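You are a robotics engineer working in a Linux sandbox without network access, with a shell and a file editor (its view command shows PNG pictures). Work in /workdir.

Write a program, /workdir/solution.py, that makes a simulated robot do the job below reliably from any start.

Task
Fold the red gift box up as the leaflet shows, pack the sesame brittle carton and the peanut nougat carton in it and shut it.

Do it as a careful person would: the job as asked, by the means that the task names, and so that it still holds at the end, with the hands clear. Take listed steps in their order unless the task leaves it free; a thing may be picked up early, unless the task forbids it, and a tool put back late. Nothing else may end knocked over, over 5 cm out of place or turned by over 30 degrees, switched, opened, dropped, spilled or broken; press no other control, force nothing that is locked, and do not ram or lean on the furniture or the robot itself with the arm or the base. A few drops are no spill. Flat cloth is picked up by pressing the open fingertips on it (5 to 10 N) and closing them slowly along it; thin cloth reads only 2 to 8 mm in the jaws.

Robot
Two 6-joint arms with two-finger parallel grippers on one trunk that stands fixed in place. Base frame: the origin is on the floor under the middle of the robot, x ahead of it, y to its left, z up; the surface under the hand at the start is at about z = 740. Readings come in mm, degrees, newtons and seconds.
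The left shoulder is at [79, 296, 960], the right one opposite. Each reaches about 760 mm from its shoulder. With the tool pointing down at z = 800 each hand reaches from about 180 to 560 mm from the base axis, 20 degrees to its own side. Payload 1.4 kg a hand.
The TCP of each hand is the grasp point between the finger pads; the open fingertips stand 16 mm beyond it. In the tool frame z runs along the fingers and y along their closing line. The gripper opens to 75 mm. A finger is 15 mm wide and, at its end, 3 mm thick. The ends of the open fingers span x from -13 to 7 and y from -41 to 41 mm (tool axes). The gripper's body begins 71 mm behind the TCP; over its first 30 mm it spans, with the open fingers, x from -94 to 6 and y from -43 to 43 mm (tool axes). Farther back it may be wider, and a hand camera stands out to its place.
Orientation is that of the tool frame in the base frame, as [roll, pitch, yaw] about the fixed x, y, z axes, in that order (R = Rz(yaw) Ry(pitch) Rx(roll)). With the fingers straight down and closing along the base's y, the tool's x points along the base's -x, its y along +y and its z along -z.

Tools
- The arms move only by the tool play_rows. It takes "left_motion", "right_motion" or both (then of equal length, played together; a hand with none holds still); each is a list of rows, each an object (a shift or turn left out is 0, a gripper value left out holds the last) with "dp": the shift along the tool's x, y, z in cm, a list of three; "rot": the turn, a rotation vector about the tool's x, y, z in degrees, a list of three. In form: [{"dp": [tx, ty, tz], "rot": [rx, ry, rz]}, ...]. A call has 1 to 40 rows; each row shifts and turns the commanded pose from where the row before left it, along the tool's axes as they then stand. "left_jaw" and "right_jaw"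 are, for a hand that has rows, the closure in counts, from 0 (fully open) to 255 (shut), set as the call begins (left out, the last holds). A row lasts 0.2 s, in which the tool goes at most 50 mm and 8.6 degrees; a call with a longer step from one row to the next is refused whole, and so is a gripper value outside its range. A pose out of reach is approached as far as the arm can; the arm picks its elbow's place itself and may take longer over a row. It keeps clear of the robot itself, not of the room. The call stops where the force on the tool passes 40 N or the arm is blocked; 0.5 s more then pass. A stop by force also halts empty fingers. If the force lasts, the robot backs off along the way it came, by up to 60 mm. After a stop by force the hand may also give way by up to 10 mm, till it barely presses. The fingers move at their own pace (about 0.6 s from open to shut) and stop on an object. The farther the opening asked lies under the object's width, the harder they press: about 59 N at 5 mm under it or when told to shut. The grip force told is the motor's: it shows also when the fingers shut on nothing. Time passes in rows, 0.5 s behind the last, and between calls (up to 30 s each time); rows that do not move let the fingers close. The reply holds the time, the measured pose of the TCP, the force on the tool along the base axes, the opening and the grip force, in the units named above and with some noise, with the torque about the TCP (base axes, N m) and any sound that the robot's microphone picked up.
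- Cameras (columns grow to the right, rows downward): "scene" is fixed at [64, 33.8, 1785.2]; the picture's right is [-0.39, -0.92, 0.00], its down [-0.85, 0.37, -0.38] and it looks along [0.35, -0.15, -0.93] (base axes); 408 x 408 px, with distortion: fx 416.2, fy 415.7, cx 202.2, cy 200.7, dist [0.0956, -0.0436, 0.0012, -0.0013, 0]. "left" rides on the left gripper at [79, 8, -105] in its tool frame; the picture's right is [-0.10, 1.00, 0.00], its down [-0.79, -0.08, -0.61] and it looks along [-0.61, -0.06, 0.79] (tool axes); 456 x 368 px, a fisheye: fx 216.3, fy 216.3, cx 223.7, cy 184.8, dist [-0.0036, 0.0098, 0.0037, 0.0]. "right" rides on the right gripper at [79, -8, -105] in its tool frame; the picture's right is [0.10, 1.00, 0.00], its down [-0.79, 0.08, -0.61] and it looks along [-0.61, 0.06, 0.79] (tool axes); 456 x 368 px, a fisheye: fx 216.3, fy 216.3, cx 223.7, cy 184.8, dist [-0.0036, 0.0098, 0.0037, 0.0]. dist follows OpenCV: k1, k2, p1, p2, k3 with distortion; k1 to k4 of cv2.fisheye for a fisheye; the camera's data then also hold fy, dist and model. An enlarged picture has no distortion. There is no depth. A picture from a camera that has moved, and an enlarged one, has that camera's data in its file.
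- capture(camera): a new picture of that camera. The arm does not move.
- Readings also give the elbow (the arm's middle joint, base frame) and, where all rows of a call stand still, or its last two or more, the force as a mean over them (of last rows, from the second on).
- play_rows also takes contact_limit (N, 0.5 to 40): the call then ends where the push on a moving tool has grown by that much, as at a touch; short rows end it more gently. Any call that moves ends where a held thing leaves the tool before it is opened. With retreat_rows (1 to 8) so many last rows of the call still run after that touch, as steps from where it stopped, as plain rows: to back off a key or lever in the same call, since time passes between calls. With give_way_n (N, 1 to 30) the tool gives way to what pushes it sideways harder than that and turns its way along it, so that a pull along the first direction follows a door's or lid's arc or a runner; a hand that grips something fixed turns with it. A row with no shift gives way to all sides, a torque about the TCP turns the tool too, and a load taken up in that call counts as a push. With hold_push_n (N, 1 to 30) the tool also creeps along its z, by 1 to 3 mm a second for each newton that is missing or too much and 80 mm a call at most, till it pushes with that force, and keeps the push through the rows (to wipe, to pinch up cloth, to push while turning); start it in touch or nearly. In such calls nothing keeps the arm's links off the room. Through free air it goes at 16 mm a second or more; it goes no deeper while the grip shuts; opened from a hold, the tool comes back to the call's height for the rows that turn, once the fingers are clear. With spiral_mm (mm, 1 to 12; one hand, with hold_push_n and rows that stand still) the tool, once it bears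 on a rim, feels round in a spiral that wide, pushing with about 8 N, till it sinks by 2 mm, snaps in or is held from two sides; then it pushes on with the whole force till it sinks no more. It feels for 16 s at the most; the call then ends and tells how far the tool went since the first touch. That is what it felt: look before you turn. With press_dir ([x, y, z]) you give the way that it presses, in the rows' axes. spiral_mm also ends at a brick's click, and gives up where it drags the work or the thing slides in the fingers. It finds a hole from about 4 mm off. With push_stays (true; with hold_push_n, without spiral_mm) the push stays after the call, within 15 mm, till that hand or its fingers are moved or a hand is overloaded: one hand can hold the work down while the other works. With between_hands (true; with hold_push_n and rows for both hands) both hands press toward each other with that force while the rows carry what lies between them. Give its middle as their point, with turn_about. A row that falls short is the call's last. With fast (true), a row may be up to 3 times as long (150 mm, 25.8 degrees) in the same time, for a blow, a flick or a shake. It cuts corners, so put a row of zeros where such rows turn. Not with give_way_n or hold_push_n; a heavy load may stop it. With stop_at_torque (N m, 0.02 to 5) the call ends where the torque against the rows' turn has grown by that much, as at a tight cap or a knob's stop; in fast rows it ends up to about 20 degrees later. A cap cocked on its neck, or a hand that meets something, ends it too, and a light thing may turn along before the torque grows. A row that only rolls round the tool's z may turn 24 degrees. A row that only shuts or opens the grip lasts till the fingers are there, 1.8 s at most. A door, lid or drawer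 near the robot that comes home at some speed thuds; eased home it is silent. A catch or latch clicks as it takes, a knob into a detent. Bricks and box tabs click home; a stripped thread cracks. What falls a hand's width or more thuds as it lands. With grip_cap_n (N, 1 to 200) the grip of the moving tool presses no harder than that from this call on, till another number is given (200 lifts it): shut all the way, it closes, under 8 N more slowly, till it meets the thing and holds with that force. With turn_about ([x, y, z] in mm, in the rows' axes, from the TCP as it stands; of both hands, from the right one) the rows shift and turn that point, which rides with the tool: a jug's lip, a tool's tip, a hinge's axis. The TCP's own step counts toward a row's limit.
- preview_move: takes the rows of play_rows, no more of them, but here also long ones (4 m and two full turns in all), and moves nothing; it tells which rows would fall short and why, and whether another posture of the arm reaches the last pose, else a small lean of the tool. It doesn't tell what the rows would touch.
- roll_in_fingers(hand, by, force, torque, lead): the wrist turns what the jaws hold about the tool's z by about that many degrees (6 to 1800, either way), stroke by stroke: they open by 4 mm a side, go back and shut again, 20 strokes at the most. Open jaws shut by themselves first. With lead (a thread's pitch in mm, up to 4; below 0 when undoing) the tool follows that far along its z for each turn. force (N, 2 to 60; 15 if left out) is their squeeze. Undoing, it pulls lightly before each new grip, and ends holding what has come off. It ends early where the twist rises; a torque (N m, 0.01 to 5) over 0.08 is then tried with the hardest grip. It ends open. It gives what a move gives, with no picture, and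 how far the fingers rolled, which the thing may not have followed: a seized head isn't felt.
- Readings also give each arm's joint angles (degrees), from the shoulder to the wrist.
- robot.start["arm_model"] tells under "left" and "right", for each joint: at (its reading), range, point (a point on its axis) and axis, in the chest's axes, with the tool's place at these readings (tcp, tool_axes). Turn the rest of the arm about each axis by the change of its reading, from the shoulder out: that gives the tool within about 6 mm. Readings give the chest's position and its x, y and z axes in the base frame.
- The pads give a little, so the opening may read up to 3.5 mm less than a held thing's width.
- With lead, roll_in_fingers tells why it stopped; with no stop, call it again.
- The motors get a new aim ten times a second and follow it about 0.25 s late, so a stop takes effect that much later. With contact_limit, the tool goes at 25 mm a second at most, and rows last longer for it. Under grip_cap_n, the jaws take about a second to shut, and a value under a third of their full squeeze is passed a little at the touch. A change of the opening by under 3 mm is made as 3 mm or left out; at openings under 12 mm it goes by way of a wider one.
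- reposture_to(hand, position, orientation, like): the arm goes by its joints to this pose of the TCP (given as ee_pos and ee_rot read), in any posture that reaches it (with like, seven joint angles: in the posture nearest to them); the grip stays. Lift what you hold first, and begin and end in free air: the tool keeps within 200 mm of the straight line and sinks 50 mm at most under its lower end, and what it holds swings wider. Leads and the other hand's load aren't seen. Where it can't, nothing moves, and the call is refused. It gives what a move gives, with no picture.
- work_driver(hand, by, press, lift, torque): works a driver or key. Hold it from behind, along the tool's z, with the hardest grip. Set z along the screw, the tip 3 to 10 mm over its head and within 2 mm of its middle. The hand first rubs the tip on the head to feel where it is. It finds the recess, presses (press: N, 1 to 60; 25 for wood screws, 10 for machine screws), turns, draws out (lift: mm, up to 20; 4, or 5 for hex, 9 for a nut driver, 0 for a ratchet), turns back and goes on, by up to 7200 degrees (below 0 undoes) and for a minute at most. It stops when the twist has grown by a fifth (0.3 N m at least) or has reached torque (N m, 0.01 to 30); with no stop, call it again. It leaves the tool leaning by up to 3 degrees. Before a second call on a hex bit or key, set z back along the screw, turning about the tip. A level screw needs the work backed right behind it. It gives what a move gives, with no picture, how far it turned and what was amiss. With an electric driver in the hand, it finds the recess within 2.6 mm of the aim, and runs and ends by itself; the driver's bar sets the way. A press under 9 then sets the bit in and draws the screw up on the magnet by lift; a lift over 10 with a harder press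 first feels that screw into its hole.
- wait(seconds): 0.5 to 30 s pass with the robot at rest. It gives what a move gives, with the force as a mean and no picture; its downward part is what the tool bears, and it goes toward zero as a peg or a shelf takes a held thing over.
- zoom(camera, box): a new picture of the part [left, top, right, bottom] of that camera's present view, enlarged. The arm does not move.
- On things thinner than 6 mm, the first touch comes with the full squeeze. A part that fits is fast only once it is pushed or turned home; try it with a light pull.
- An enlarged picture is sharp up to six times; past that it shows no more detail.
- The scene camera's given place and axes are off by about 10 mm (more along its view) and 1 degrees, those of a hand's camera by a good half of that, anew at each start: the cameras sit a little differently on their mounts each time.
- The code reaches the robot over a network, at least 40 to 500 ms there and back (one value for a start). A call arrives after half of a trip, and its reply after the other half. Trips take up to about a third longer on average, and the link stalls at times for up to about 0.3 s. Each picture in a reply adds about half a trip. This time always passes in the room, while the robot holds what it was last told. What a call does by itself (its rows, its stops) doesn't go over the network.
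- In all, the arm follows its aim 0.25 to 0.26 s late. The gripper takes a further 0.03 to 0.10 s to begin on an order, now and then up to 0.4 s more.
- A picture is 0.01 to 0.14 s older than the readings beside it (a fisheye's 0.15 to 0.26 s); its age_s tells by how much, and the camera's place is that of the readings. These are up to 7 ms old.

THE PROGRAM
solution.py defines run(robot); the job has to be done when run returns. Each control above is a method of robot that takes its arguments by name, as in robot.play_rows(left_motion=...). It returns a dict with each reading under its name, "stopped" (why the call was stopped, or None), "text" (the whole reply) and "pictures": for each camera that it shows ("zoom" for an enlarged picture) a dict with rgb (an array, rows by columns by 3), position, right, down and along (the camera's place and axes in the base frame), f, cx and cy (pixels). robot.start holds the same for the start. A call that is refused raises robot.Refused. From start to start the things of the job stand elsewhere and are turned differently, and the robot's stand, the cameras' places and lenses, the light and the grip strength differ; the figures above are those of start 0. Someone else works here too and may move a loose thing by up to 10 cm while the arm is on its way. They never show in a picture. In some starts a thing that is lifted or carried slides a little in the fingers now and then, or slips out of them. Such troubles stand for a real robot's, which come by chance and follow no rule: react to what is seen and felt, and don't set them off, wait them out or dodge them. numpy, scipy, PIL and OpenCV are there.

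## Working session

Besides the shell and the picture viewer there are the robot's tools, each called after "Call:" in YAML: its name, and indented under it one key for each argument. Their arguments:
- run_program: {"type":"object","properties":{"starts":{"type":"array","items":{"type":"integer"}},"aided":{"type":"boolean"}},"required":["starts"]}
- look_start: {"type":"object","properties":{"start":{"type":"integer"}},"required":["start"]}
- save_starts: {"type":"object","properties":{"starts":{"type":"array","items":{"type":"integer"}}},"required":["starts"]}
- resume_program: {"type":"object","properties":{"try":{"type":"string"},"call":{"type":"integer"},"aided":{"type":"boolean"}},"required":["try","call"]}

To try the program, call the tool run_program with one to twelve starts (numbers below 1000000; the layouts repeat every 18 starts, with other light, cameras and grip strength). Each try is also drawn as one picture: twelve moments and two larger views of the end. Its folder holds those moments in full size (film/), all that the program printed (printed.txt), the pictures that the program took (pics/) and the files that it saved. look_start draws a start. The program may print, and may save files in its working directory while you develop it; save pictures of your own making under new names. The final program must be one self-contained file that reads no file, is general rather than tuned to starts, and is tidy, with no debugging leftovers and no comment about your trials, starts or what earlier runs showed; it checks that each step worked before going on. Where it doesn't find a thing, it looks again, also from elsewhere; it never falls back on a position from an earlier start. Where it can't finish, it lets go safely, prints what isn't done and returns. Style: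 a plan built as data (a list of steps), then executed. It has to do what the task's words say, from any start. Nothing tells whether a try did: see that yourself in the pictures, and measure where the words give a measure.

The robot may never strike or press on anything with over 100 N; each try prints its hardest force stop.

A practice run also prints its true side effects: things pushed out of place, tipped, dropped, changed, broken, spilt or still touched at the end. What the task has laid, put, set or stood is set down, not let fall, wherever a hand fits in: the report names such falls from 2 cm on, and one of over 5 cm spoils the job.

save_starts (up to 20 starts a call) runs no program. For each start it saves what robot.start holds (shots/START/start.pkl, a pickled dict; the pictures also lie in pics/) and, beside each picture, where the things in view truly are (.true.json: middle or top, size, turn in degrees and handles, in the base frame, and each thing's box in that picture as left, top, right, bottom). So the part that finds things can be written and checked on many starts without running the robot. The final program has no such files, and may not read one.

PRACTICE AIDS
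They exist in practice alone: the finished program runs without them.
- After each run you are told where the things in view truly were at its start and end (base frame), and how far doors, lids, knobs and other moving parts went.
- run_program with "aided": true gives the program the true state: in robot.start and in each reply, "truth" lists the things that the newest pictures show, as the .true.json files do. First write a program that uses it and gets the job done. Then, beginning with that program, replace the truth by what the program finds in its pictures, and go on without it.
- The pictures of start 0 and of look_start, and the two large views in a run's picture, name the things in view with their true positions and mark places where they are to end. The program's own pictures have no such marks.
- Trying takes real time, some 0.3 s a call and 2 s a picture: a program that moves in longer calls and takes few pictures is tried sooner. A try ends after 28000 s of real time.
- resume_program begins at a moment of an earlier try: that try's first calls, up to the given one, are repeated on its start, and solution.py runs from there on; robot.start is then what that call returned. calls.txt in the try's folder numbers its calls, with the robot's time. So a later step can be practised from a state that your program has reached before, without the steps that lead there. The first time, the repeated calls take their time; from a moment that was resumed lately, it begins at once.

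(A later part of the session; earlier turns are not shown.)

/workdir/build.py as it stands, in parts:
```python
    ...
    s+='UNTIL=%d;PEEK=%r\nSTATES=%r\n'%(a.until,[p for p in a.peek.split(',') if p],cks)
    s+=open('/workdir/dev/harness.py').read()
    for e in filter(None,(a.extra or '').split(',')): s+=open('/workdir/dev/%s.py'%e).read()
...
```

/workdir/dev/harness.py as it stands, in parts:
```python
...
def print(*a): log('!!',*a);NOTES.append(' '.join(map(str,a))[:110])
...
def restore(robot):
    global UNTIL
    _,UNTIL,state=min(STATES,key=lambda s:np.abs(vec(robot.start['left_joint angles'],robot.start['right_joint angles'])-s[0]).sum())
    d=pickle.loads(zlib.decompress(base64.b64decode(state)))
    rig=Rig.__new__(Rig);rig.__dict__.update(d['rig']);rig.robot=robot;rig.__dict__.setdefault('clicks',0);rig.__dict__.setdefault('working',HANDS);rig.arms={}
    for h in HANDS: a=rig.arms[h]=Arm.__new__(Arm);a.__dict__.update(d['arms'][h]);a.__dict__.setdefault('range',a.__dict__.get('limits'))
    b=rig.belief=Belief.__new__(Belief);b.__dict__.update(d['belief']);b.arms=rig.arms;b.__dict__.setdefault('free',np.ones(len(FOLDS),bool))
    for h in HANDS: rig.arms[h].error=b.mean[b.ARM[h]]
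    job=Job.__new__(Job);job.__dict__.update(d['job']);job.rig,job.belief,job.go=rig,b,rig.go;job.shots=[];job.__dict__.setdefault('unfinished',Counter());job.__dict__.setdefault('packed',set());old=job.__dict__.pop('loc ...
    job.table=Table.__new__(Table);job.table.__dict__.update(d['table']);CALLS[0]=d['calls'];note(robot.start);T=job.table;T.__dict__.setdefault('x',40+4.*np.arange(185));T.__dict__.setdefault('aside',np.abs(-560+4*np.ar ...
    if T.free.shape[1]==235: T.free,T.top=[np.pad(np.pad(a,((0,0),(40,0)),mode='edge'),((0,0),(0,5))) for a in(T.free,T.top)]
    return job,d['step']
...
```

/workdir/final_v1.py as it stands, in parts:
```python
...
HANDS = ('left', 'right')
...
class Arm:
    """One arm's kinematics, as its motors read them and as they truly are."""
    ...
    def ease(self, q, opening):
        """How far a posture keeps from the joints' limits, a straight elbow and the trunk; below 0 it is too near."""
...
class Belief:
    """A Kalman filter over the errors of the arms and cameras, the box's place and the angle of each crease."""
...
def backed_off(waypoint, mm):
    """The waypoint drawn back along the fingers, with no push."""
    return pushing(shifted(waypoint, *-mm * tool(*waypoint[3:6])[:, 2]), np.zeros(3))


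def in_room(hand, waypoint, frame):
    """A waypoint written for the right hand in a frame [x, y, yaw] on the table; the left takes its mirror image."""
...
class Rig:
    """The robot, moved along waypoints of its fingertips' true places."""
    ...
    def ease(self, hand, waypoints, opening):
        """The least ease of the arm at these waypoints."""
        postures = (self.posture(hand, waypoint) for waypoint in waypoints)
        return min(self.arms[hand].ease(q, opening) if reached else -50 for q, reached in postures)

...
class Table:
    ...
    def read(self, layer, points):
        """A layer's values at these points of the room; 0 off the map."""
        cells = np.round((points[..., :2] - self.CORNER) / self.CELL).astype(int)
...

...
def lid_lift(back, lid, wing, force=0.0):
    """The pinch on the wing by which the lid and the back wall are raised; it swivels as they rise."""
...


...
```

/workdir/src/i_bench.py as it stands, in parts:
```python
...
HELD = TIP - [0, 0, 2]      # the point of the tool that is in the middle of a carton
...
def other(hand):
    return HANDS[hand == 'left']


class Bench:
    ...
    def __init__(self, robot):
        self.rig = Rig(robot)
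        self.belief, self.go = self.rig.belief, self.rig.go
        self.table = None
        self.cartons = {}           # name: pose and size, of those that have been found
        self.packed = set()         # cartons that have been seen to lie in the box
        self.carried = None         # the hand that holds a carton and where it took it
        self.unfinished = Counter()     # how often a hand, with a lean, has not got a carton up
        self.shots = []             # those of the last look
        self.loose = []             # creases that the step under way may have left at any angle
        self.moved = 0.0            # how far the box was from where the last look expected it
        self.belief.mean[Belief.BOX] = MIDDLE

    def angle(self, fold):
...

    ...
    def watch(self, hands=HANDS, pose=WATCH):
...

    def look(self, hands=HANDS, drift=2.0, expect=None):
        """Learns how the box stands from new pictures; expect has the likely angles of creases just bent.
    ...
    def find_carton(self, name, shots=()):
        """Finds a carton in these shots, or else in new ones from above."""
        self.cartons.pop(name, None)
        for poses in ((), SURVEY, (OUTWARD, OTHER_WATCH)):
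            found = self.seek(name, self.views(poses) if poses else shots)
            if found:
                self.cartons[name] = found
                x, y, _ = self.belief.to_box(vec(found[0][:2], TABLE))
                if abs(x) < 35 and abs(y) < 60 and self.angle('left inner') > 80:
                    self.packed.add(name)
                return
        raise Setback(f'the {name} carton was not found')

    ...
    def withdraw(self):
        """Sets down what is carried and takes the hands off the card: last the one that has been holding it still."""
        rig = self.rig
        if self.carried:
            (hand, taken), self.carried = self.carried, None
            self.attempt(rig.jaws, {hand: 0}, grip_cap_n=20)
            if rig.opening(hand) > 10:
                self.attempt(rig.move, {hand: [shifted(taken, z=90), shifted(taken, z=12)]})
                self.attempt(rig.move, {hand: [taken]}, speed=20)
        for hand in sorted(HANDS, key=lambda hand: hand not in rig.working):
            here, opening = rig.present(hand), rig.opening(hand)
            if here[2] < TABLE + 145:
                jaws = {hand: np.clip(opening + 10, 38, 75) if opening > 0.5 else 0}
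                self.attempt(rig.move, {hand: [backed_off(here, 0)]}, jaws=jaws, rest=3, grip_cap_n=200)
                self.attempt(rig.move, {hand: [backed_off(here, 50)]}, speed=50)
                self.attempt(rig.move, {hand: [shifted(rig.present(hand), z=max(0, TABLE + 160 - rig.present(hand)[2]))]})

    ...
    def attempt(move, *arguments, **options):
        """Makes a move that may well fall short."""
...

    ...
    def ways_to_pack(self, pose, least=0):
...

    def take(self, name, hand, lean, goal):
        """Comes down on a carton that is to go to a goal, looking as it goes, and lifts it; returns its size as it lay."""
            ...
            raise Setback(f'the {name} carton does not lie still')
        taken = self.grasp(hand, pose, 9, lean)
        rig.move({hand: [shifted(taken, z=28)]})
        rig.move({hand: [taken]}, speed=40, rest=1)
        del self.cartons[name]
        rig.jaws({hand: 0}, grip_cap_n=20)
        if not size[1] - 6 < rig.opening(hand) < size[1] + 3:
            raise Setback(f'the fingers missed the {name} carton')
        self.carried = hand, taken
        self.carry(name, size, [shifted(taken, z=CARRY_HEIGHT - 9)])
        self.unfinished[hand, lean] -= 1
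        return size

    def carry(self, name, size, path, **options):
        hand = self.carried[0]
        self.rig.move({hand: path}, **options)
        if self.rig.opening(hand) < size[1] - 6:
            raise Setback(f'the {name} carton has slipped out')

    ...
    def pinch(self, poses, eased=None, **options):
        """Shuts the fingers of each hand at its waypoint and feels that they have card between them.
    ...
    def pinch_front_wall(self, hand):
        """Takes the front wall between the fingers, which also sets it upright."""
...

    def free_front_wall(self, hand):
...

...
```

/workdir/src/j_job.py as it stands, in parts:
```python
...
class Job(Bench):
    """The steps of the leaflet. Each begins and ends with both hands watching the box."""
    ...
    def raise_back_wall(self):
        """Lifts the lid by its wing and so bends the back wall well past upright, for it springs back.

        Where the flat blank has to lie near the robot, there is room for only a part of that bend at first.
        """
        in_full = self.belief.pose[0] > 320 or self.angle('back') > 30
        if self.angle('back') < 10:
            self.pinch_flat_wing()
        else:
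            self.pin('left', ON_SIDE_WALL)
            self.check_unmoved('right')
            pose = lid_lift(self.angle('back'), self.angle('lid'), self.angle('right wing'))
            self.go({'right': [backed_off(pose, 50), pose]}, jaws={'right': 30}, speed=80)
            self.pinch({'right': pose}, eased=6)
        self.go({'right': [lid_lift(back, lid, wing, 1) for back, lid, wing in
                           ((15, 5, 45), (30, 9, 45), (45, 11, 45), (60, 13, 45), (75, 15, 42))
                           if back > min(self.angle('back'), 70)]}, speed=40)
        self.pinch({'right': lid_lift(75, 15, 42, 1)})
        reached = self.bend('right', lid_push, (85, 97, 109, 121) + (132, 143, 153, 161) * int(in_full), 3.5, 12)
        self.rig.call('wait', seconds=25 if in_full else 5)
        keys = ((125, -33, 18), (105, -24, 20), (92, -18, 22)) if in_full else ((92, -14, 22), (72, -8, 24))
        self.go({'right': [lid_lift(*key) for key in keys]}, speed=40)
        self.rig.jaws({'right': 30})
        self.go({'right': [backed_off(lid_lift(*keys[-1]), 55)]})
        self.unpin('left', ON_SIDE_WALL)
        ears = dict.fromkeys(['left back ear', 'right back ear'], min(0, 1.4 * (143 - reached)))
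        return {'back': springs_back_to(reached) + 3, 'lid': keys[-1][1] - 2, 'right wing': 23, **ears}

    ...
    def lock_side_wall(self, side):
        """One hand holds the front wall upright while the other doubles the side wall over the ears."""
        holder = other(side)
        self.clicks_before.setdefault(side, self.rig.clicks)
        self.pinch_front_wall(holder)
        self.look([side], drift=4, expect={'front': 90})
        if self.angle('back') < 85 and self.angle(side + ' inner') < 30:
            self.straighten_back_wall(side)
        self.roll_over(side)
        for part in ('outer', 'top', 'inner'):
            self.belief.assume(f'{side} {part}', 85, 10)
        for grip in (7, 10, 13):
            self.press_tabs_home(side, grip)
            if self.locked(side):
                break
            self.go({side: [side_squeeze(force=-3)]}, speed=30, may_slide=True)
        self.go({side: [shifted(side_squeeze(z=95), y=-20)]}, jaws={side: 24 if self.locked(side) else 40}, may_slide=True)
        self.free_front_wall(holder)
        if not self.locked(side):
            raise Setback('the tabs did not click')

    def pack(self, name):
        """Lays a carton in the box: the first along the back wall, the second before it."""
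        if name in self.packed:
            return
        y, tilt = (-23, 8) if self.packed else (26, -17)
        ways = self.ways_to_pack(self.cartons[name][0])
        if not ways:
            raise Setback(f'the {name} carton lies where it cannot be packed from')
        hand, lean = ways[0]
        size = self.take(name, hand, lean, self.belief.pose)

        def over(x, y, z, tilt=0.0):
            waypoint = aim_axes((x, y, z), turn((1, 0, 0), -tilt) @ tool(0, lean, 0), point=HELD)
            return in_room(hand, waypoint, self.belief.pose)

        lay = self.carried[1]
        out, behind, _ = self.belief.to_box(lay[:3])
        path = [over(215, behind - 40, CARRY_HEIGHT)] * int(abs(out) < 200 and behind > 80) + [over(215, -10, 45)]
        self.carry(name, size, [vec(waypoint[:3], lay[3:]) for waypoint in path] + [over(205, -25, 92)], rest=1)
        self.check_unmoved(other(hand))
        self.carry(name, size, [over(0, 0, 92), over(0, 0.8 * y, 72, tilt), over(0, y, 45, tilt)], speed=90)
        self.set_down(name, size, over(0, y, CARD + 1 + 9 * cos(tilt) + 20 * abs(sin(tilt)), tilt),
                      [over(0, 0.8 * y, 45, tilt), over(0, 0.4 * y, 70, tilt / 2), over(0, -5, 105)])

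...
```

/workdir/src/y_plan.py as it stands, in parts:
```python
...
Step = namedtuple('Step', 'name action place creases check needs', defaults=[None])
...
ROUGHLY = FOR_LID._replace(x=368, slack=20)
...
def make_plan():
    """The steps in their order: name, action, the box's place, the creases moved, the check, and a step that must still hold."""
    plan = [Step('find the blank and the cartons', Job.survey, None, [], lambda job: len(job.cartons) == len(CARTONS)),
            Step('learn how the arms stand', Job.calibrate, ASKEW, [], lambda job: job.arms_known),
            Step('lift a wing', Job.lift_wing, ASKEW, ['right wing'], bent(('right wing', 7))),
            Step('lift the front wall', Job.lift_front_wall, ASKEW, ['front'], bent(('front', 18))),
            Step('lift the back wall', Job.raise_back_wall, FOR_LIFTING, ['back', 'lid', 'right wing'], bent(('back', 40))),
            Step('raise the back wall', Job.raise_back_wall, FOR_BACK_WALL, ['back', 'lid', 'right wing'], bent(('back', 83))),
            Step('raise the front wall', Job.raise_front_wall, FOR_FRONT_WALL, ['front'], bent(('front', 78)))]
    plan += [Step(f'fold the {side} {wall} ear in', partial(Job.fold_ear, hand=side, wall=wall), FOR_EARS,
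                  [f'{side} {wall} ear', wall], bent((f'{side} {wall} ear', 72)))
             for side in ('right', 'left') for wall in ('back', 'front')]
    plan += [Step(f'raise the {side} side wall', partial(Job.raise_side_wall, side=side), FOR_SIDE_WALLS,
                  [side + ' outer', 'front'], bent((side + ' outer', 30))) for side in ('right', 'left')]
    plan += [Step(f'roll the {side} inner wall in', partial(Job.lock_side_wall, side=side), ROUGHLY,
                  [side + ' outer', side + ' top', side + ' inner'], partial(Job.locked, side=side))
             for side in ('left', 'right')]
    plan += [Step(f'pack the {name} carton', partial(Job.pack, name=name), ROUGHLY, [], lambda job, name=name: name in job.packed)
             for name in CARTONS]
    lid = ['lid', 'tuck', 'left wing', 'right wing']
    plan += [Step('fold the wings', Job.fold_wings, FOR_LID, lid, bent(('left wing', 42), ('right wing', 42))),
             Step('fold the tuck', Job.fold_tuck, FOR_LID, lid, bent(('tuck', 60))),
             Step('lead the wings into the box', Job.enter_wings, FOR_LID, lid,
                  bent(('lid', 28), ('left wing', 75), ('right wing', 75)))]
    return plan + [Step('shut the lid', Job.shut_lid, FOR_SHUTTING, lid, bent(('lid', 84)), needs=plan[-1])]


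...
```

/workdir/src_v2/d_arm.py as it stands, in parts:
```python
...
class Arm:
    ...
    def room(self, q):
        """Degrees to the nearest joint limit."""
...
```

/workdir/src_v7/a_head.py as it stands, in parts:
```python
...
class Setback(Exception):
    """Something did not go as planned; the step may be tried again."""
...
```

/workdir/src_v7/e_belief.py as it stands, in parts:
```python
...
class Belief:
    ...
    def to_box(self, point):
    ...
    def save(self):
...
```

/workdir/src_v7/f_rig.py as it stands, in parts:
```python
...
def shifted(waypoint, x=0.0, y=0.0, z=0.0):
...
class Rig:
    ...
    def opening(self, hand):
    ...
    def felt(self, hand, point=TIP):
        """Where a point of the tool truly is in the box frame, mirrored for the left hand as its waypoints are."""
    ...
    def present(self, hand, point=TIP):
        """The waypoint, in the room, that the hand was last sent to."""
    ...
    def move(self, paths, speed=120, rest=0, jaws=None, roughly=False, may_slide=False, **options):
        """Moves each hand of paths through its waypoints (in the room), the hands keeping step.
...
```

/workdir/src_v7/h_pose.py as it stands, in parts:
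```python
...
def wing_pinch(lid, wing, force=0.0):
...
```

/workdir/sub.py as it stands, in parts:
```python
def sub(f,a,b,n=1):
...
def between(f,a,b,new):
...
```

```bash
cd /workdir; cp -r src src_v8; cat > /tmp/ease.py <<'E'
import glob,pickle,numpy as np
exec(open('/workdir/final_v1.py').read())
np.set_printoptions(precision=1,suppress=True,linewidth=200)
def load(f):
    d=pickle.load(open(f,'rb'));rig=Rig.__new__(Rig);rig.__dict__.update(d['rig']);rig.arms={}
    for h in HANDS: a=rig.arms[h]=Arm.__new__(Arm);a.__dict__.update(d['arms'][h])
    b=rig.belief=Belief.__new__(Belief);b.__dict__.update(d['belief']);b.arms=rig.arms
    for h in HANDS: rig.arms[h].error=b.mean[b.ARM[h]]
    return rig
if __name__=='__main__':
  keys=[(161,-46,17),(125,-33,18),(105,-24,20),(92,-18,22),(125,-36,5),(125,-36,-10),(105,-28,5),(105,-28,-10),(92,-22,10),(92,-22,0),(92,-22,-10)]
  print(keys)
  for f in sorted(glob.glob('/workdir/runs/087_*/ck_06.pkl')):
    rig=load(f);p=rig.belief.pose
    print(f[14:27],p,np.array([rig.ease('right',[in_room('right',lid_lift(*k),p)],2) for k in keys]),
      np.array([rig.ease('right',[in_room('right',backed_off(lid_lift(*k),55),p)],30) for k in (keys[3],keys[8])]))
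E
python3 /tmp/ease.py
```

```text
[(161, -46, 17), (125, -33, 18), (105, -24, 20), (92, -18, 22), (125, -36, 5), (125, -36, -10), (105, -28, 5), (105, -28, -10), (92, -22, 10), (92, -22, 0), (92, -22, -10)]
087_start3000 [399.8   3.5 272.1] [19.1 41.4 31.1 23.6 34.2 26.8 20.5  2.2 12.9 -1.6 -4. ] [21.6  1. ]
087_start3001 [354.8 -17.4 268.8] [ 5.2 36.2 40.4 34.3 43.3 32.3 32.1 19.2 26.7 18.1  3.8] [32.4 17. ]
087_start3002 [396.5  -0.5 269.8] [14.5 44.4 34.7 28.  37.8 31.  25.4 11.6 19.   9.6 -4. ] [26.2 10.4]
087_start3003 [392.4  -9.5 268.7] [14.9 43.9 34.1 27.2 37.2 30.3 24.5  9.1 17.8  6.8 -4. ] [25.3  7.9]
087_start3004 [346.6  -5.  268.5] [ 4.7 34.3 41.7 35.8 44.6 37.7 33.9 23.5 28.7 22.6  8.7] [34.1 21.1]
087_start3005 [353.4 -17.8 269.7] [ 6.  37.3 39.7 33.5 42.6 31.9 31.2 16.  25.7 14.8  0.3] [31.5 14. ]
087_start3006 [404.2  -3.7 270.9] [18.5 41.7 31.5 24.1 34.6 27.2 21.1 -0.6 12.2 -4.  -4. ] [22.1 -1.7]
087_start3007 [366.6   0.3 270. ] [11.  42.2 37.  30.5 40.1 33.5 28.2 15.8 22.2 14.2 -1.8] [28.8 14.2]
087_start3008 [400.8  -6.5 271.7] [17.6 41.9 31.6 24.1 34.7 27.3 21.   0.  12.9 -3.7 -4. ] [22.  -1.3]
087_start3009 [368.6  -1.1 268.1] [ 9.5 39.5 38.7 32.5 41.7 35.4 30.4 20.5 24.8 19.2  4.3] [30.9 18.7]
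087_start3010 [347.2 -20.3 270.1] [ 2.3 33.3 42.  36.  44.1 32.2 33.8 19.7 28.6 18.7  5.1] [33.9 17.2]
087_start3011 [397.4  -6.  269.6] [13.6 44.6 34.9 28.  38.  31.1 25.4 11.  19.   8.9 -4. ] [26.1  9.6]
```

```bash
cd /workdir; grep -n -B9 -A8 "force" runs/087_start3000/log.txt | cut -c1-230 | head -50; python3 - <<'E'
import glob,pickle,numpy as np
exec(open('/tmp/ease.py').read().split("if __name__")[0])
o=[]
for f in sorted(glob.glob('/workdir/runs/08[0457]_*/ck_16.pkl')):
    d=pickle.load(open(f,'rb'));rig=load(f)
    p,s=d['job']['cartons']['sesame brittle'];o.append(rig.belief.to_box(vec(p[:2],TABLE))[:2])
print(np.array(o).T, s)
E
```

```text
85- 121  188   mv watch:1238  l[-122  -96  150] d[ 0 -2 -1] F[ 1  0 -1] o74.9 r[154  23 150] d[ 1  0 -3] F[1 0 0] o74.9  
86- 125  189   look  lr 1.00 [374.3 -24.8 234.6]  
87- 125  189 STEP 2 lift a wing
88- 126  194   mv lift_wing:1687  r[170 100 100] d[ 1 -2 -3] F[ 1 -1  0] o74.9  
89- 127  198   mv make_way:1195<prise:1660  l[-189 -226  190] d[0 0 2] F[-1  1  1] o74.9  
90- 128  200   mv prise:1661<lift_wing:1688  r[ 94 178  53] d[ 0 -2 -1] F[ 4 -1  1] o65.7  
91- 129  200   look check_unmoved:1276<prise:1662 r 1.00 [374.  -25.8 234.8]  
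92- 130  201   mv prise:1664<lift_wing:1688  r[ 94 178  11] d[ 1 -2 -1] F[0 0 1] o65.7  
93- 131  203   mv prise:1666<lift_wing:1688  r[ 93 180   4] d[ 1 -5  1] F[ 0 -3 10] o65.7  
94: 132  204   mv prise:1668<lift_wing:1688  r[ 93 180   4] d[-1 -3  2] F[ 0 -1  0] o50.8 stopped in row 1 (right hand): the force on the tool passed its limit at 40 N (the readings are from after the stop); the commanded pose is 
95: 132  204 !! lift a wing: Setback('a move fell short (stopped in row 1 (right hand): the force on the tool passed its limit at 40 N (the readings are from after the stop); the commanded pose is now the measured one)')
96- 133  206   mv withdraw:1333  r[ 92 178   6] d[1 0 0] F[ 0  0 -1] o60.7  
97- 134  207   mv withdraw:1334  r[ 94 151  48] d[ 2 -1 -2] F[-2  2  0] o60.7  
98- 135  209   mv withdraw:1335  r[ 94 151 160] d[ 1 -2 -2] F[ 0  0 -2] o60.7  
99- 136  214   mv watch:1238<find_box:1283  l[-122  -96  150] d[ 0 -1 -1] F[0 0 1] o74.9 r[154  22 150] d[0 0 1] F[-2  0  1] o74.9  
100- 140  216   look find_box:1286 lr 0.99 [376.2 -24.1 234.8]  
101- 140  216 !! again lift a wing
102- 141  221   mv lift_wing:1687  r[170 100 100] d[ 2 -1 -4] F[0 0 2] o74.9  
103- 142  225   mv make_way:1195<prise:1660  l[-188 -226  190] d[-2  0  0] F[-1  2  0] o74.9  
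[[ -4.5   3.3   8.   12.3   9.8   4.   -8.3   8.7   8.2  -1.9   9.7   6.    1.6 -16.9  23.8   4.1   6.5  -1.9   6.4   7.8   5.1   3.    9.   -4.6   7.7  20.3   6.    6.1  -1.3   4.1   1.1   7.8
   26.1   3.4   6.1  -3.6   6.2  -4.4   3.9   8.8   6.1  25.1  -2.3   5.3   5.9   7.4]
 [ 29.8  29.1  26.1  30.8  25.4  31.1  32.   26.6  27.4  24.1  29.1  21.8  24.   24.7  25.8  23.8  25.1  25.2  20.6  25.   24.   22.5  24.3  23.4  25.7  24.5  23.2  24.3  22.7  20.4  24.1  23.8
   24.   22.5  23.3  23.2  24.6  25.6  23.7  22.3  23.9  24.2  21.   24.3  24.2  24.7]] [112.  40.  18.]
```

```bash
cd /workdir; cat runs/089_start5009/printed.txt; sed -n 150,215p runs/089_start5009/calls.txt | tr '\n' ';'; echo; awk '/STEP 2 /{f=1} /STEP 5/{f=0} f' runs/090_start5009/log.txt | grep -vE "drag|watch|make_way|carton|park|take|carry|set_down" | cut -c1-150 | head -60; grep -n "def seek_carton" -A50 src/g_find.py
```

```text
lift the back wall: Setback('the right fingers missed the card')
The box is folded, packed and shut.
150 235.2 s play_rows;151 235.3 s capture;152 239.2 s play_rows;153 240.1 s reposture_to;154 240.8 s reposture_to;155 242.0 s play_rows;156 242.8 s reposture_to;157 243.6 s reposture_to;158 243.7 s capture;159 243.8 s capture;160 248.7 s play_rows;161 252.1 s play_rows;162 254.1 s play_rows;163 254.2 s capture;164 255.7 s play_rows;165 257.5 s play_rows;166 259.1 s play_rows;167 260.5 s play_rows;168 262.1 s play_rows;169 263.8 s play_rows;170 265.1 s play_rows;171 266.3 s play_rows;172 268.1 s play_rows;173 271.5 s play_rows;174 273.3 s play_rows;175 278.0 s play_rows;176 278.8 s reposture_to;177 279.6 s reposture_to;178 279.7 s capture;179 279.8 s capture;180 283.9 s play_rows;181 286.8 s play_rows;182 286.9 s capture;183 288.4 s play_rows;184 290.2 s play_rows;185 291.8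 s play_rows;186 293.6 s play_rows;187 295.2 s play_rows;188 296.4 s play_rows;189 298.1 s play_rows;190 299.3 s play_rows;191 300.5 s play_rows;192 302.5 s play_rows;193 306.7 s play_rows;194 310.5 s play_rows;195 311.3 s reposture_to;196 312.1 s reposture_to;197 312.2 s capture;198 312.3 s capture;199 315.6 s play_rows;200 315.7 s capture;201 315.9 s capture;202 317.2 s play_rows;203 318.8 s play_rows;204 322.2 s play_rows;205 324.1 s play_rows;206 326.1 s play_rows;207 326.9 s reposture_to;208 327.7 s reposture_to;209 327.8 s capture;210 327.9 s capture;211 330.9 s play_rows;212 331.0 s capture;213 331.2 s capture;214 332.8 s play_rows;215 334.4 s play_rows;
 159  242 STEP 2 lift a wing
 160  247   mv lift_wing:1688  r[170 100 100] d[ 1  0 -3] F[-1 -1  3] o74.5  
 162  253   mv prise:1662<lift_wing:1689  r[ 94 178  53] d[ 0  0 -2] F[ 2 -1  1] o65.5  
 163  253   look check_unmoved:1276<prise:1663 r 0.97 [373.9 -20.2 231.4] (374 -20 -128) 
 164  254   mv prise:1665<lift_wing:1689  r[ 94 178  11] d[ 1 -3 -2] F[0 1 2] o65.5  
 165  256   mv prise:1667<lift_wing:1689  r[ 93 181   4] d[ 1 -4 -1] F[ 5 -3 10] o65.5  
 166  258   mv prise:1669<lift_wing:1689  r[ 93 181   4] d[-1 -3 -1] F[-1 -2  6] o51.0 g3  
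 167  259   mv prise:1671<lift_wing:1689  r[ 92 178   3] d[ 2 -2 -2] F[-4  3 12] o50.8 g3  
 168  261   mv prise:1672<lift_wing:1689  r[ 92 178   3] d[ 2 -2 -2] F[-2  2 13] o47.8 g5  
 169  262   mv prise:1677<lift_wing:1689  r[ 90 178   9] d[ 3 -2 -2] F[ 2  0 14] o47.6 g4  
 170  263   mv prise:1677<lift_wing:1689  r[ 87 178  14] d[ 2 -2 -2] F[ 1  0 14] o44.5 g15  
 171  265   mv prise:1677<lift_wing:1689  r[ 83 178  18] d[ 3 -2  0] F[ 4 -1 14] o40.3 g12  
 172  267   mv prise:1678<lift_wing:1689  r[ 95 178  27] d[ 1 -1 -1] F[-4  0  5] o74.6  
 173  270   mv prise:1679<lift_wing:1689  r[104 178  93] d[ 0 -1  0] F[-3  1 -2] o75.0  
 174  272   mv lift_wing:1690  r[170 100 100] d[1 0 1] F[-2  1 -1] o75.0  
 179  279   look  lr 0.99 [373.3 -20.1 232.1] (375 -19 -128) rw=12/12
 179  279 STEP 3 lift the front wall
 181  285   mv prise:1662<lift_front_wall:1685  r[-29 -82  51] d[1 0 0] F[ 5  1 -1] o75.0  
 182  285   look check_unmoved:1276<prise:1663 r 1.00 [373.2 -20.  232.1] (375 -19 -128) rw=12
 183  287   mv prise:1665<lift_front_wall:1685  r[-29 -82   9] d[ 2  0 -1] F[0 0 2] o75.0  
 184  289   mv prise:1667<lift_front_wall:1685  r[-31 -81   2] d[ 4  0 -1] F[1 0 8] o75.0  
 185  290   mv prise:1669<lift_front_wall:1685  r[-31 -81   2] d[ 4 -2 -1] F[-1 -1  8] o59.3 g2  
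 186  292   mv prise:1671<lift_front_wall:1685  r[-27 -83   2] d[ 1 -4 -2] F[-2  1 16] o59.2  
 187  294   mv prise:1672<lift_front_wall:1685  r[-27 -83   2] d[ 1 -4 -2] F[-2  2 15] o56.4  
 188  296   mv prise:1677<lift_front_wall:1685  r[-27 -81   8] d[ 2 -5 -3] F[ 3 -2 18] o53.0 g13  
 189  297   mv prise:1677<lift_front_wall:1685  r[-27 -77  14] d[ 1 -5 -2] F[ 1 -2 16] o53.0 g13  
 190  298   mv prise:1677<lift_front_wall:1685  r[-27 -74  20] d[ 1 -3 -3] F[ 2 -3 17] o53.0 g12  
 191  299   mv prise:1677<lift_front_wall:1685  r[-27 -69  24] d[ 1 -3 -3] F[ 2 -4 18] o53.0 g12  
 192  301   mv prise:1678<lift_front_wall:1685  r[-27 -76  32] d[ 1 -1 -1] F[-2  2  6] o74.5  
 193  306   mv prise:1679<lift_front_wall:1685  r[-27 -91  91] d[0 0 0] F[ 5  0 -1] o75.0  
 198  311   look  lr 0.99 [373.  -20.  231.7] (375 -19 -128) front=20/21 rw=12/12
 198  311 STEP 4 lift the back wall
 210  326   look arrange:1529 lr 0.99 [394.3 -18.8 270.1] (397 -18 -89) front=22/21 rw=12
 211  330   mv pin:1634<pinch_flat_wing:1700  l[-48 165  11] d[-2 -2  0] F[-2 -5  1] o75.0  
 212  332   mv pin:1635<pinch_flat_wing:1700  l[-44 167   3] d[-2 -3 -3] F[-3 -5 12] o75.0  
 213  337   mv pinch_flat_wing:1701<raise_back_wall:1721  r[121 166  48] d[ 1  1 -2] F[ 0 -3  1] o23.8  
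 214  337   look check_unmoved:1276<pinch_flat_wing:1702 r 0.99 [394.7 -18.1 270.2] (397 -18 -89) front=22 rw=12/12
 215  338   mv pinch_flat_wing:1703<raise_back_wall:1721  r[117 166  17] d[-2 -1  0] F[1 1 1] o23.8  
 216  340   mv pinch_flat_wing:1704<raise_back_wall:1721  r[103 166  11] d[-10  -4   2] F[ 1 -2  2] o23.8  
 217  343   mv pinch_flat_wing:1709<raise_back_wall:1721  r[ 76 167  23] d[ 6 -1 -7] F[ 2 -2  1] o23.8  
 218  345   mv pinch:1577<pinch_flat_wing:1710  r[ 84 167  15] d[-1 -1  0] F[ 0 -2  1] o1.0 g58  
 219  347   mv pinch:1582<pinch_flat_wing:1710  r[ 84 167  15] d[-1 -1 -1] F[ 0 -3  1] o1.7 g10  
 220  350   mv unpin:1638<pinch_flat_wing:1711  l[-77 145  73] d[ 0 -1 -2] F[ 3  6 -2] o75.0  
 221  353   mv pin:1634<pinch_flat_wing:1712  l[-179   -5   11] d[-1 -2 -2] F[-1  0  2] o75.0  
 222  356   mv pin:1635<pinch_flat_wing:1712  l[-174   -5    4] d[-5 -5 -1] F[-1 -2 25] o74.6  
 223  361   mv raise_back_wall:1728  r[ 87  53 105] d[-2  6  8] F[-1  2  1] o2.2 g7  
 224  363   mv pinch:1577<raise_back_wall:1731  r[ 87  53 105] d[-3  4  9] F[0 3 1] o1.0 g58  
 225  364   mv bend:1645<raise_back_wall:1732  r[ 89  45 106] d[-4  2 10] F[-1  4  1] o1.0 g58  
 226  365   mv bend:1645<raise_back_wall:1732  r[ 91  34 106] d[-5  4 11] F[2 4 2] o1.0 g58  
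 227  366   mv bend:1645<raise_back_wall:1732  r[ 91  34 106] d[-4  1 10] F[1 3 3] o1.0 g58  
 228  367   mv bend:1645<raise_back_wall:1732  r[ 92  23 103] d[-3  0 10] F[3 3 4] o1.0 g58  
 229  368   mv bend:1645<raise_back_wall:1732  r[92 10 97] d[ -1 -15  -2] F[4 1 4] o1.0 g59  
 230  369   mv bend:1645<raise_back_wall:1732  r[92  0 90] d[-1 -8  3] F[5 3 5] o1.0 g58  
 231  370   mv bend:1645<raise_back_wall:1732  r[ 92 -10  81] d[ 0 -2  7] F[7 0 8] o1.0 g59  
 232  371   mv bend:1645<raise_back_wall:1732  r[ 92 -20  70] d[5 0 3] F[ 7 -1  9] o1.0 g58  
 233  372   mv bend:1645<raise_back_wall:1732  r[ 92 -27  60] d[6 1 3] F[11 -2 13] o1.0 g58  
 235  401   mv raise_back_wall:1735  r[ 92  56 107] d[ 6 -3 -2] F[ 1 -2  0] o1.0 g58  
 236  403   mv raise_back_wall:1736  r[ 92  56 107] d[ 6 -3 -2] F[ 0 -3  0] o29.9  
 237  404   mv raise_back_wall:1737  r[126  54 150] d[ 1  0 -2] F[-2  0  0] o29.9  
 238  408   mv unpin:1638<raise_back_wall:1738  l[-216   -5   71] d[ 3 -1  0] F[ 1  0 -2] o75.0  
150:def seek_carton(shots, name, table, screens):
151-    """The pose [x, y, yaw] of a carton and its size as it lies, or None."""
152-    poses = []
153-    for shot in shots:
154-        mask = cv2.morphologyEx(shot.colours[name].astype('u1'), cv2.MORPH_CLOSE, np.ones((3, 3)))
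155-        _, labels, stats, _ = cv2.connectedComponentsWithStats(cv2.erode(mask, np.ones((3, 3))))
156-        for label in np.argsort(-stats[1:, cv2.CC_STAT_AREA])[:6] + 1:
157-            points = shot.on_level(np.argwhere(labels == label)[:, ::-1], TABLE + 14)[:, :2]
158-            if len(points) > 40 and table.read(table.top, points).mean() > 0.7:
159-                poses += [vec(points.mean(0) + shift * along, np.degrees(np.arctan2(along[1], along[0])))
160-                          for along in np.linalg.eigh(np.cov(points.T))[1].T for shift in (0, -42, 42)]
161-    if not poses:
162-        return None
163-    silhouette = Silhouette(shots, name, screens)
164-    flat, on_edge = CARTON, CARTON[[0, 2, 1]]
165-    score, pose = silhouette.best_pose(cuboid(flat), poses, 3, (8, 8, 8))
166-    other_score, other_pose = silhouette.best_pose(cuboid(on_edge), [pose], 1, (8, 8, 8))
167-    pose, size = (other_pose, on_edge) if other_score > 1.05 * score else (pose, flat)
168-    score, pixels = silhouette.sums(cuboid(size), pose)
169-    return (pose, size) if score > max(0.45 * pixels, 150) else None
170-
171-
```

```bash
cd /workdir; python3 - <<'E'
from sub import *
sub('j_job.py',"""        keys = ((125, -33, 18), (105, -24, 20), (92, -18, 22)) if in_full else ((92, -14, 22), (72, -8, 24))
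""","""        keys = ((140, -42, 12), (128, -37, -8), (105, -27, 8), (92, -20, 15)) if in_full else ((92, -14, 22), (72, -8, 24))
""")
sub('j_job.py',"""        Where the flat blank has to lie near the robot, there is room for only a part of that bend at first.
""","""        Where the flat blank has to lie near the robot, there is room for only a part of that bend at first.
        On the way back the wing is flattened again, for the side wall has to pass it.
""")
sub('j_job.py',"'right wing': 23, **ears}","'right wing': keys[-1][2] - 2, **ears}")
sub('j_job.py',"""            raise Setback('the tabs did not click')
""","""            raise Setback('the tabs did not click')
        return {side + ' wing': self.angle(side + ' wing')}
""")
between('j_job.py',"    def pack(self, name):","        size = self.take(name, hand, lean, self.belief.pose)",'''    def bed(self):
        """Where across the box the next carton goes, how it is tilted on the way, and the height of what it will lie on."""
        for name in self.packed:
            pose, size = self.cartons[name]
            y = self.belief.to_box(vec(pose[:2], TABLE))[1]
            if y > -12:
                return (-23, 8, CARD) if y > 12 else (y, 0, CARD + size[2])
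        return 26, -17, CARD

    def pack(self, name):
        """Lays a carton in the box: the first along the back wall, the second where the first has left room.

        If the far wing stands forward, the hand leans more, so that the broad ends of its fingers pass it.
        """
        if name in self.packed:
            return
        y, tilt, ground = self.bed()
        ways = self.ways_to_pack(self.cartons[name][0])
        if not ways:
            raise Setback(f'the {name} carton lies where it cannot be packed from')
        hand, lean = min(ways, key=lambda way: way[1] < 20 and self.angle(other(way[0]) + ' wing') > 35)
''')
sub('j_job.py',"lay = self.carried[1]\n","lay = self.carried[1][0]\n")
sub('j_job.py',"over(0, y, CARD + 1 + 9","over(0, y, ground + 1 + 9")
sub('j_job.py',"""            raise Setback('the tabs did not click')
        return {side + ' wing': self.angle(side + ' wing')}
""","""            raise Setback('the tabs did not click')
        return {side + ' wing': self.angle(side + ' wing')}
""")
sub('i_bench.py',"# the hand that holds a carton and where it took it","# the hand that holds a carton and its waypoints since it took it")
between('i_bench.py',"            (hand, taken), self.carried = self.carried, None","        for hand in sorted(HANDS, key=lambda hand: hand not in rig.working):","""            (hand, trail), self.carried = self.carried, None
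            self.attempt(rig.jaws, {hand: 0}, grip_cap_n=20)
            if rig.opening(hand) > 10:
                back = [shifted(w, z=max(0, TABLE + 92 - w[2])) for w in [rig.present(hand, HELD)] + trail[::-1]]
                self.attempt(rig.move, {hand: back + [shifted(trail[0], z=12)]})
                self.attempt(rig.move, {hand: trail[:1]}, speed=20)
""")
sub('i_bench.py','"""Sets down what is carried and takes','"""Puts back what is carried and takes')
sub('i_bench.py',"self.carried = hand, taken","self.carried = hand, [taken]")
sub('i_bench.py',"""        hand = self.carried[0]
        self.rig.move({hand: path}, **options)
""","""        hand, trail = self.carried
        self.rig.move({hand: path}, **options)
        trail += path
""")
sub('i_bench.py',"""        self.carried = None
        self.rig.move({hand: [down]}""","""        if TABLE + self.rig.felt(hand, HELD)[2] > down[2] + 22:
            raise Setback(f'the {name} carton has not come down')
        self.carried = None
        self.rig.move({hand: [down]}""")
sub('y_plan.py',"[side + ' outer', side + ' top', side + ' inner'], partial","[f'{side} {part}' for part in ('outer', 'top', 'inner', 'wing')], partial")
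sub('y_plan.py',"""    plan += [Step(f'pack the {name} carton', partial(Job.pack, name=name), ROUGHLY, [], lambda job, name=name: name in job.packed)
             for name in CARTONS]
    lid = ['lid', 'tuck', 'left wing', 'right wing']
""","""    lid = ['lid', 'tuck', 'left wing', 'right wing']
    plan += [Step(f'pack the {name} carton', partial(Job.pack, name=name), ROUGHLY, lid, lambda job, name=name: name in job.packed)
             for name in CARTONS]
""")
E
grep -n "def pack" -B12 -A32 src/j_job.py; cat sub.py; cat dev/trouble.py
```

```text
244-            raise Setback('the tabs did not click')
245-        return {side + ' wing': self.angle(side + ' wing')}
246-
247-    def bed(self):
248-        """Where across the box the next carton goes, how it is tilted on the way, and the height of what it will lie on."""
249-        for name in self.packed:
250-            pose, size = self.cartons[name]
251-            y = self.belief.to_box(vec(pose[:2], TABLE))[1]
252-            if y > -12:
253-                return (-23, 8, CARD) if y > 12 else (y, 0, CARD + size[2])
254-        return 26, -17, CARD
255-
256:    def pack(self, name):
257-        """Lays a carton in the box: the first along the back wall, the second where the first has left room.
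258-
259-        If the far wing stands forward, the hand leans more, so that the broad ends of its fingers pass it.
260-        """
261-        if name in self.packed:
262-            return
263-        y, tilt, ground = self.bed()
264-        ways = self.ways_to_pack(self.cartons[name][0])
265-        if not ways:
266-            raise Setback(f'the {name} carton lies where it cannot be packed from')
267-        hand, lean = min(ways, key=lambda way: way[1] < 20 and self.angle(other(way[0]) + ' wing') > 35)
268-        size = self.take(name, hand, lean, self.belief.pose)
269-
270-        def over(x, y, z, tilt=0.0):
271-            waypoint = aim_axes((x, y, z), turn((1, 0, 0), -tilt) @ tool(0, lean, 0), point=HELD)
272-            return in_room(hand, waypoint, self.belief.pose)
273-
274-        lay = self.carried[1][0]
275-        out, behind, _ = self.belief.to_box(lay[:3])
276-        path = [over(215, behind - 40, CARRY_HEIGHT)] * int(abs(out) < 200 and behind > 80) + [over(215, -10, 45)]
277-        self.carry(name, size, [vec(waypoint[:3], lay[3:]) for waypoint in path] + [over(205, -25, 92)], rest=1)
278-        self.check_unmoved(other(hand))
279-        self.carry(name, size, [over(0, 0, 92), over(0, 0.8 * y, 72, tilt), over(0, y, 45, tilt)], speed=90)
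280-        self.set_down(name, size, over(0, y, ground + 1 + 9 * cos(tilt) + 20 * abs(sin(tilt)), tilt),
281-                      [over(0, 0.8 * y, 45, tilt), over(0, 0.4 * y, 70, tilt / 2), over(0, -5, 105)])
282-
283-    def fold_wings(self):
284-        """Each hand bends its wing past square, in turn, while the other steadies the lid."""
285-        def both(right, left, **options):
286-            self.go({'right': right, 'left': left}, **options)
287-
288-        def at(wing, lid=-12):
def sub(f,a,b,n=1):
    p='/workdir/'+(f if '/' in f else 'src/'+f);s=open(p).read();assert s.count(a)>=1,(f,a);assert n!=1 or s.count(a)==1,('many',f,a);open(p,'w').write(s.replace(a,b))
def between(f,a,b,new):
    p='/workdir/'+(f if '/' in f else 'src/'+f);s=open(p).read();i=s.index(a);j=s.index(b,i) if b else len(s);open(p,'w').write(s[:i]+new+s[j:])

import random,os
RND=random.SystemRandom()
MOVES=set(RND.sample(range(1,21),3));SLIP=RND.choice(['lift','park','beside','near','rim','over','low','beside','rim','over']);SLIP_N=RND.choice([0,1]);SHIFT_AT=RND.randrange(4)
TAKES=[0];log('cwd',os.getcwd(),'moves',MOVES,'slip',SLIP,SLIP_N,'shift',SHIFT_AT)
def _move_box(job,place):
    b=job.belief;keep=b.pose.copy();T=job.table;rings=b.shape.rings()
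    bad=(1-T.free)|T.layer([p for k,(pose,size) in job.cartons.items() if k not in job.packed for p in placed(cuboid(size+[20,20,0]),pose)])
    for _ in range(300):
        a=RND.uniform(0,360);d=RND.uniform(55,100);goal=keep+vec(d*cos(a),d*sin(a),RND.uniform(-15,15))
        if not 315<goal[0]<440: continue
        swept=T.layer([p for pose in np.linspace(keep,goal,6) for p in placed(rings,pose)])
        if (swept&bad).sum()<=(T.layer(placed(rings,keep))&bad).sum()+5: break
    else: return log('no room to move')
    flat=job.angle('left outer')+job.angle('right outer')<15
    try: (job.drag if flat else job.shove if job.angle('lid')>12 else job.pull)(goal)
    except Setback as e: log('inject failed',e);job.withdraw()
    job.watch();b.mean[Belief.BOX]=keep;print('MOVED',(goal-keep).round())
_mp=make_plan
def make_plan():
    plan=_mp()
    def wrap_(k,act):
        def f(job):
            if k in MOVES: MOVES.discard(k);_move_box(job,plan[k].place)
            return act(job)
        return f
    out=[s._replace(action=wrap_(k,s.action)) for k,s in enumerate(plan)]
    return out
_take=Bench.take
def take(self,name,hand,lean,goal):
    if TAKES[0]==SHIFT_AT:
        a=RND.uniform(0,360);pose,size=self.cartons[name];d=vec(80*cos(a),80*sin(a),RND.uniform(-25,25))
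        if self.ease_at(pose+d,hand,lean)>0: self.cartons[name]=pose+d,size;print('SHIFTED',d.round())
    TAKES[0]+=1
    return _take(self,name,hand,lean,goal)
Bench.take=take
_carry=Bench.carry
def carry(self,name,size,path,**o):
    global SLIP,SLIP_N
    who=sys._getframe(1).f_code.co_name;hand=self.carried[0];here=self.rig.present(hand,path[0][9:]);p=None
    def mix(a,b,t): return vec(a[:3]+t*(b[:3]-a[:3]),b[3:])
    if who=='take' and SLIP=='lift': p=path
    if who=='park' and SLIP=='park': p=[vec(mix(here,path[0],.5)[:3],here[3:])]
    if who=='pack' and 'rest' in o and SLIP=='beside': p=path
    if who=='pack' and 'speed' in o: p={'near':[mix(here,path[0],.3)],'rim':[mix(here,path[0],RND.uniform(.55,.8))],'over':path[:1],'low':path}.get(SLIP)
    if p is not None:
        SLIP_N-=1
        if SLIP_N<0:
            self.rig.move({hand:p});self.rig.jaws({hand:60});self.rig.jaws({hand:0},grip_cap_n=20);print('SLIP',SLIP);SLIP=None
            raise Setback('slipped (injected)')
    return _carry(self,name,size,path,**o)
Bench.carry=carry
```

```bash
cd /workdir; grep -n "packed" src/*.py | cut -c1-170; grep -n "^CARTON" src/*.py; python3 - <<'E'
import glob,pickle,numpy as np
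exec(open('/tmp/ease.py').read().split("if __name__")[0])
for k,name in((16,'sesame brittle'),(17,'peanut nougat')):
  for f in sorted(glob.glob('/workdir/runs/0[89][0457]_*/ck_%d.pkl'%k)):
    d=pickle.load(open(f,'rb'));rig=load(f)
    p,s=d['job']['cartons'][name];q=rig.belief.to_box(vec(p[:2],TABLE))[:2]
    if abs(q[0])>13 or s[2]>20: print(f,q,s,[l[30:150] for l in open(f[:-9]+'log.txt') if 'set_down' in l and name[:6] in l][-1:])
E
```

```text
src/i_bench.py:21:        self.packed = set()         # cartons that have been seen to lie in the box
src/i_bench.py:154:                    self.packed.add(name)
src/i_bench.py:160:        seen = {name: self.seek(name, self.shots) for name in self.cartons.keys() - self.packed}
src/i_bench.py:161:        for name in sorted(set(CARTONS) - self.packed):
src/i_bench.py:322:        for name in sorted(self.cartons.keys() - self.packed, key=lambda name: -abs(self.cartons[name][0][1])):
src/j_job.py:249:        for name in self.packed:
src/j_job.py:261:        if name in self.packed:
src/j_job.py:266:            raise Setback(f'the {name} carton lies where it cannot be packed from')
src/y_plan.py:42:    plan += [Step(f'pack the {name} carton', partial(Job.pack, name=name), ROUGHLY, lid, lambda job, name=name: name in job.packed)
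src/z_run.py:8:    print('The box is folded, packed and shut.')
src/g_find.py:3:CARTON = np.array([112.0, 40.0, 18.0])
src/g_find.py:4:CARTONS = ('sesame brittle', 'peanut nougat')
/workdir/runs/084_start1010/ck_16.pkl [-16.9  24.7] [112.  40.  18.] [':1303<set_down:1424 sesame 1 (array([402.4,   9.9, -91.5]), np.float64(18.0)) None\n']
/workdir/runs/084_start1011/ck_16.pkl [23.8 25.8] [112.  40.  18.] [':1303<set_down:1424 sesame 1 (array([391.1, -26.5,  90.9]), np.float64(18.0)) None\n']
/workdir/runs/085_start2008/ck_16.pkl [20.3 24.5] [112.  40.  18.] [':1303<set_down:1424 sesame 1 (array([383.2, -32.7,  87.4]), np.float64(18.0)) None\n']
/workdir/runs/085_start2015/ck_16.pkl [26.1 24. ] [112.  40.  18.] [':1303<set_down:1424 sesame 1 (array([380.7, -37.3,  88.5]), np.float64(18.0)) None\n']
/workdir/runs/087_start3007/ck_16.pkl [25.1 24.2] [112.  40.  18.] [':1303<set_down:1424 sesame 1 (array([385.8, -26.2,  90.4]), np.float64(18.0)) None\n']
/workdir/runs/090_start1010/ck_16.pkl [-17.9  26. ] [112.  40.  18.] [':1303<set_down:1425 sesame 1 (array([405.8,   8.8, -93.5]), np.float64(18.0)) ([395.0, 3.0, 751.0], 85.0, 0)\n']
/workdir/runs/080_start400019/ck_17.pkl [ 19.7 -32.7] [112.  40.  18.] [':1303<set_down:1424 peanut 1 (array([327., -24.,  90.]), np.float64(18.0)) ([329.0, -14.0, 751.0], 90.0, 0)\n']
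/workdir/runs/080_start600029/ck_17.pkl [ 14.8 -20.5] [112.  40.  18.] [':1303<set_down:1424 peanut 1 (array([333.5, -21.8,  89.7]), np.float64(18.0)) ([336.0, -3.0, 751.0], 90.0, 0)\n']
/workdir/runs/090_start5009/ck_17.pkl [ 18.3 -20.8] [112.  40.  18.] [':1303<set_down:1425 peanut 1 (array([333.5, -23.5,  92.3]), np.float64(18.0)) ([335.0, -2.0, 751.0], 92.0, 0)\n']
```

```bash
cd /workdir; python3 - <<'E'
from sub import *
sub('i_bench.py',"self.packed = set()         # cartons that have been seen to lie in the box","self.packed = {}            # name: place across the box, of those that have been seen to lie in it")
sub('i_bench.py',"self.packed.add(name)","self.packed[name] = y")
sub('i_bench.py',"abs(x) < 35 and abs(y) < 60","abs(x) < 45 and abs(y) < 60")
sub('i_bench.py',"sorted(set(CARTONS) - self.packed)","sorted(set(CARTONS).difference(self.packed))")
sub('j_job.py',"""        for name in self.packed:
            pose, size = self.cartons[name]
            y = self.belief.to_box(vec(pose[:2], TABLE))[1]
            if y > -12:
                return (-23, 8, CARD) if y > 12 else (y, 0, CARD + size[2])
""","""        for name, y in self.packed.items():
            if y > -12:
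                return (-23, 8, CARD) if y > 12 else (y, 0, CARD + self.cartons[name][1][2])
""")
sub('dev/harness.py',"job.__dict__.setdefault('packed',set());","job.packed=job.packed if isinstance(job.packed,dict) else dict.fromkeys(job.packed,24);")
E
cat > dev/bent.py <<'E'

import random
RND=random.SystemRandom();MODE=[None]
def _bend_wing(job):
    k=int(round(abs(job.rig.robot.start['right_ee_pos'][0])*10))%4
    MODE[0]=['known','unknown','middle','front'][k];print('MODE',MODE[0])
    if k>1: return
    keep=job.belief.save();top=RND.choice([110,135])
    job.pinch_front_wall('left');job.look(['right'],drift=4)
    lid=job.angle('lid');taken=wing_pinch(lid,job.angle('right wing'))
    try:
        job.go({'right':[backed_off(taken,50),taken]},jaws={'right':30},speed=80,rest=1);job.pinch({'right':taken})
        job.go({'right':[wing_pinch(-12,w,1) for w in(25,45,65,85,108,top)]},speed=70,rest=25,roughly=True)
        last=wing_pinch(-12,55+.5*(top-110));job.go({'right':[wing_pinch(-8,80),last]},speed=70);job.go({'right':[last]},jaws={'right':30},rest=3);job.go({'right':[backed_off(last,50)]})
    except Setback as e: print('inject',e);job.withdraw()
    job.free_front_wall('left');job.watch()
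    job.look(drift=4,expect={'right wing':job.angle('right wing')} if k==0 else None)
AFTER={'roll the right inner wall in':_bend_wing}
_bed=Job.bed
def bed(self):
    if not self.packed and MODE[0] in('middle','front'): return (RND.uniform(-8,8),0,CARD) if MODE[0]=='middle' else (-20,8,CARD)
    return _bed(self)
Job.bed=bed
E
python3 build.py dev --extra bent && python3 - <<'E'
import pickle,glob
E
```

```text
(no output)
```

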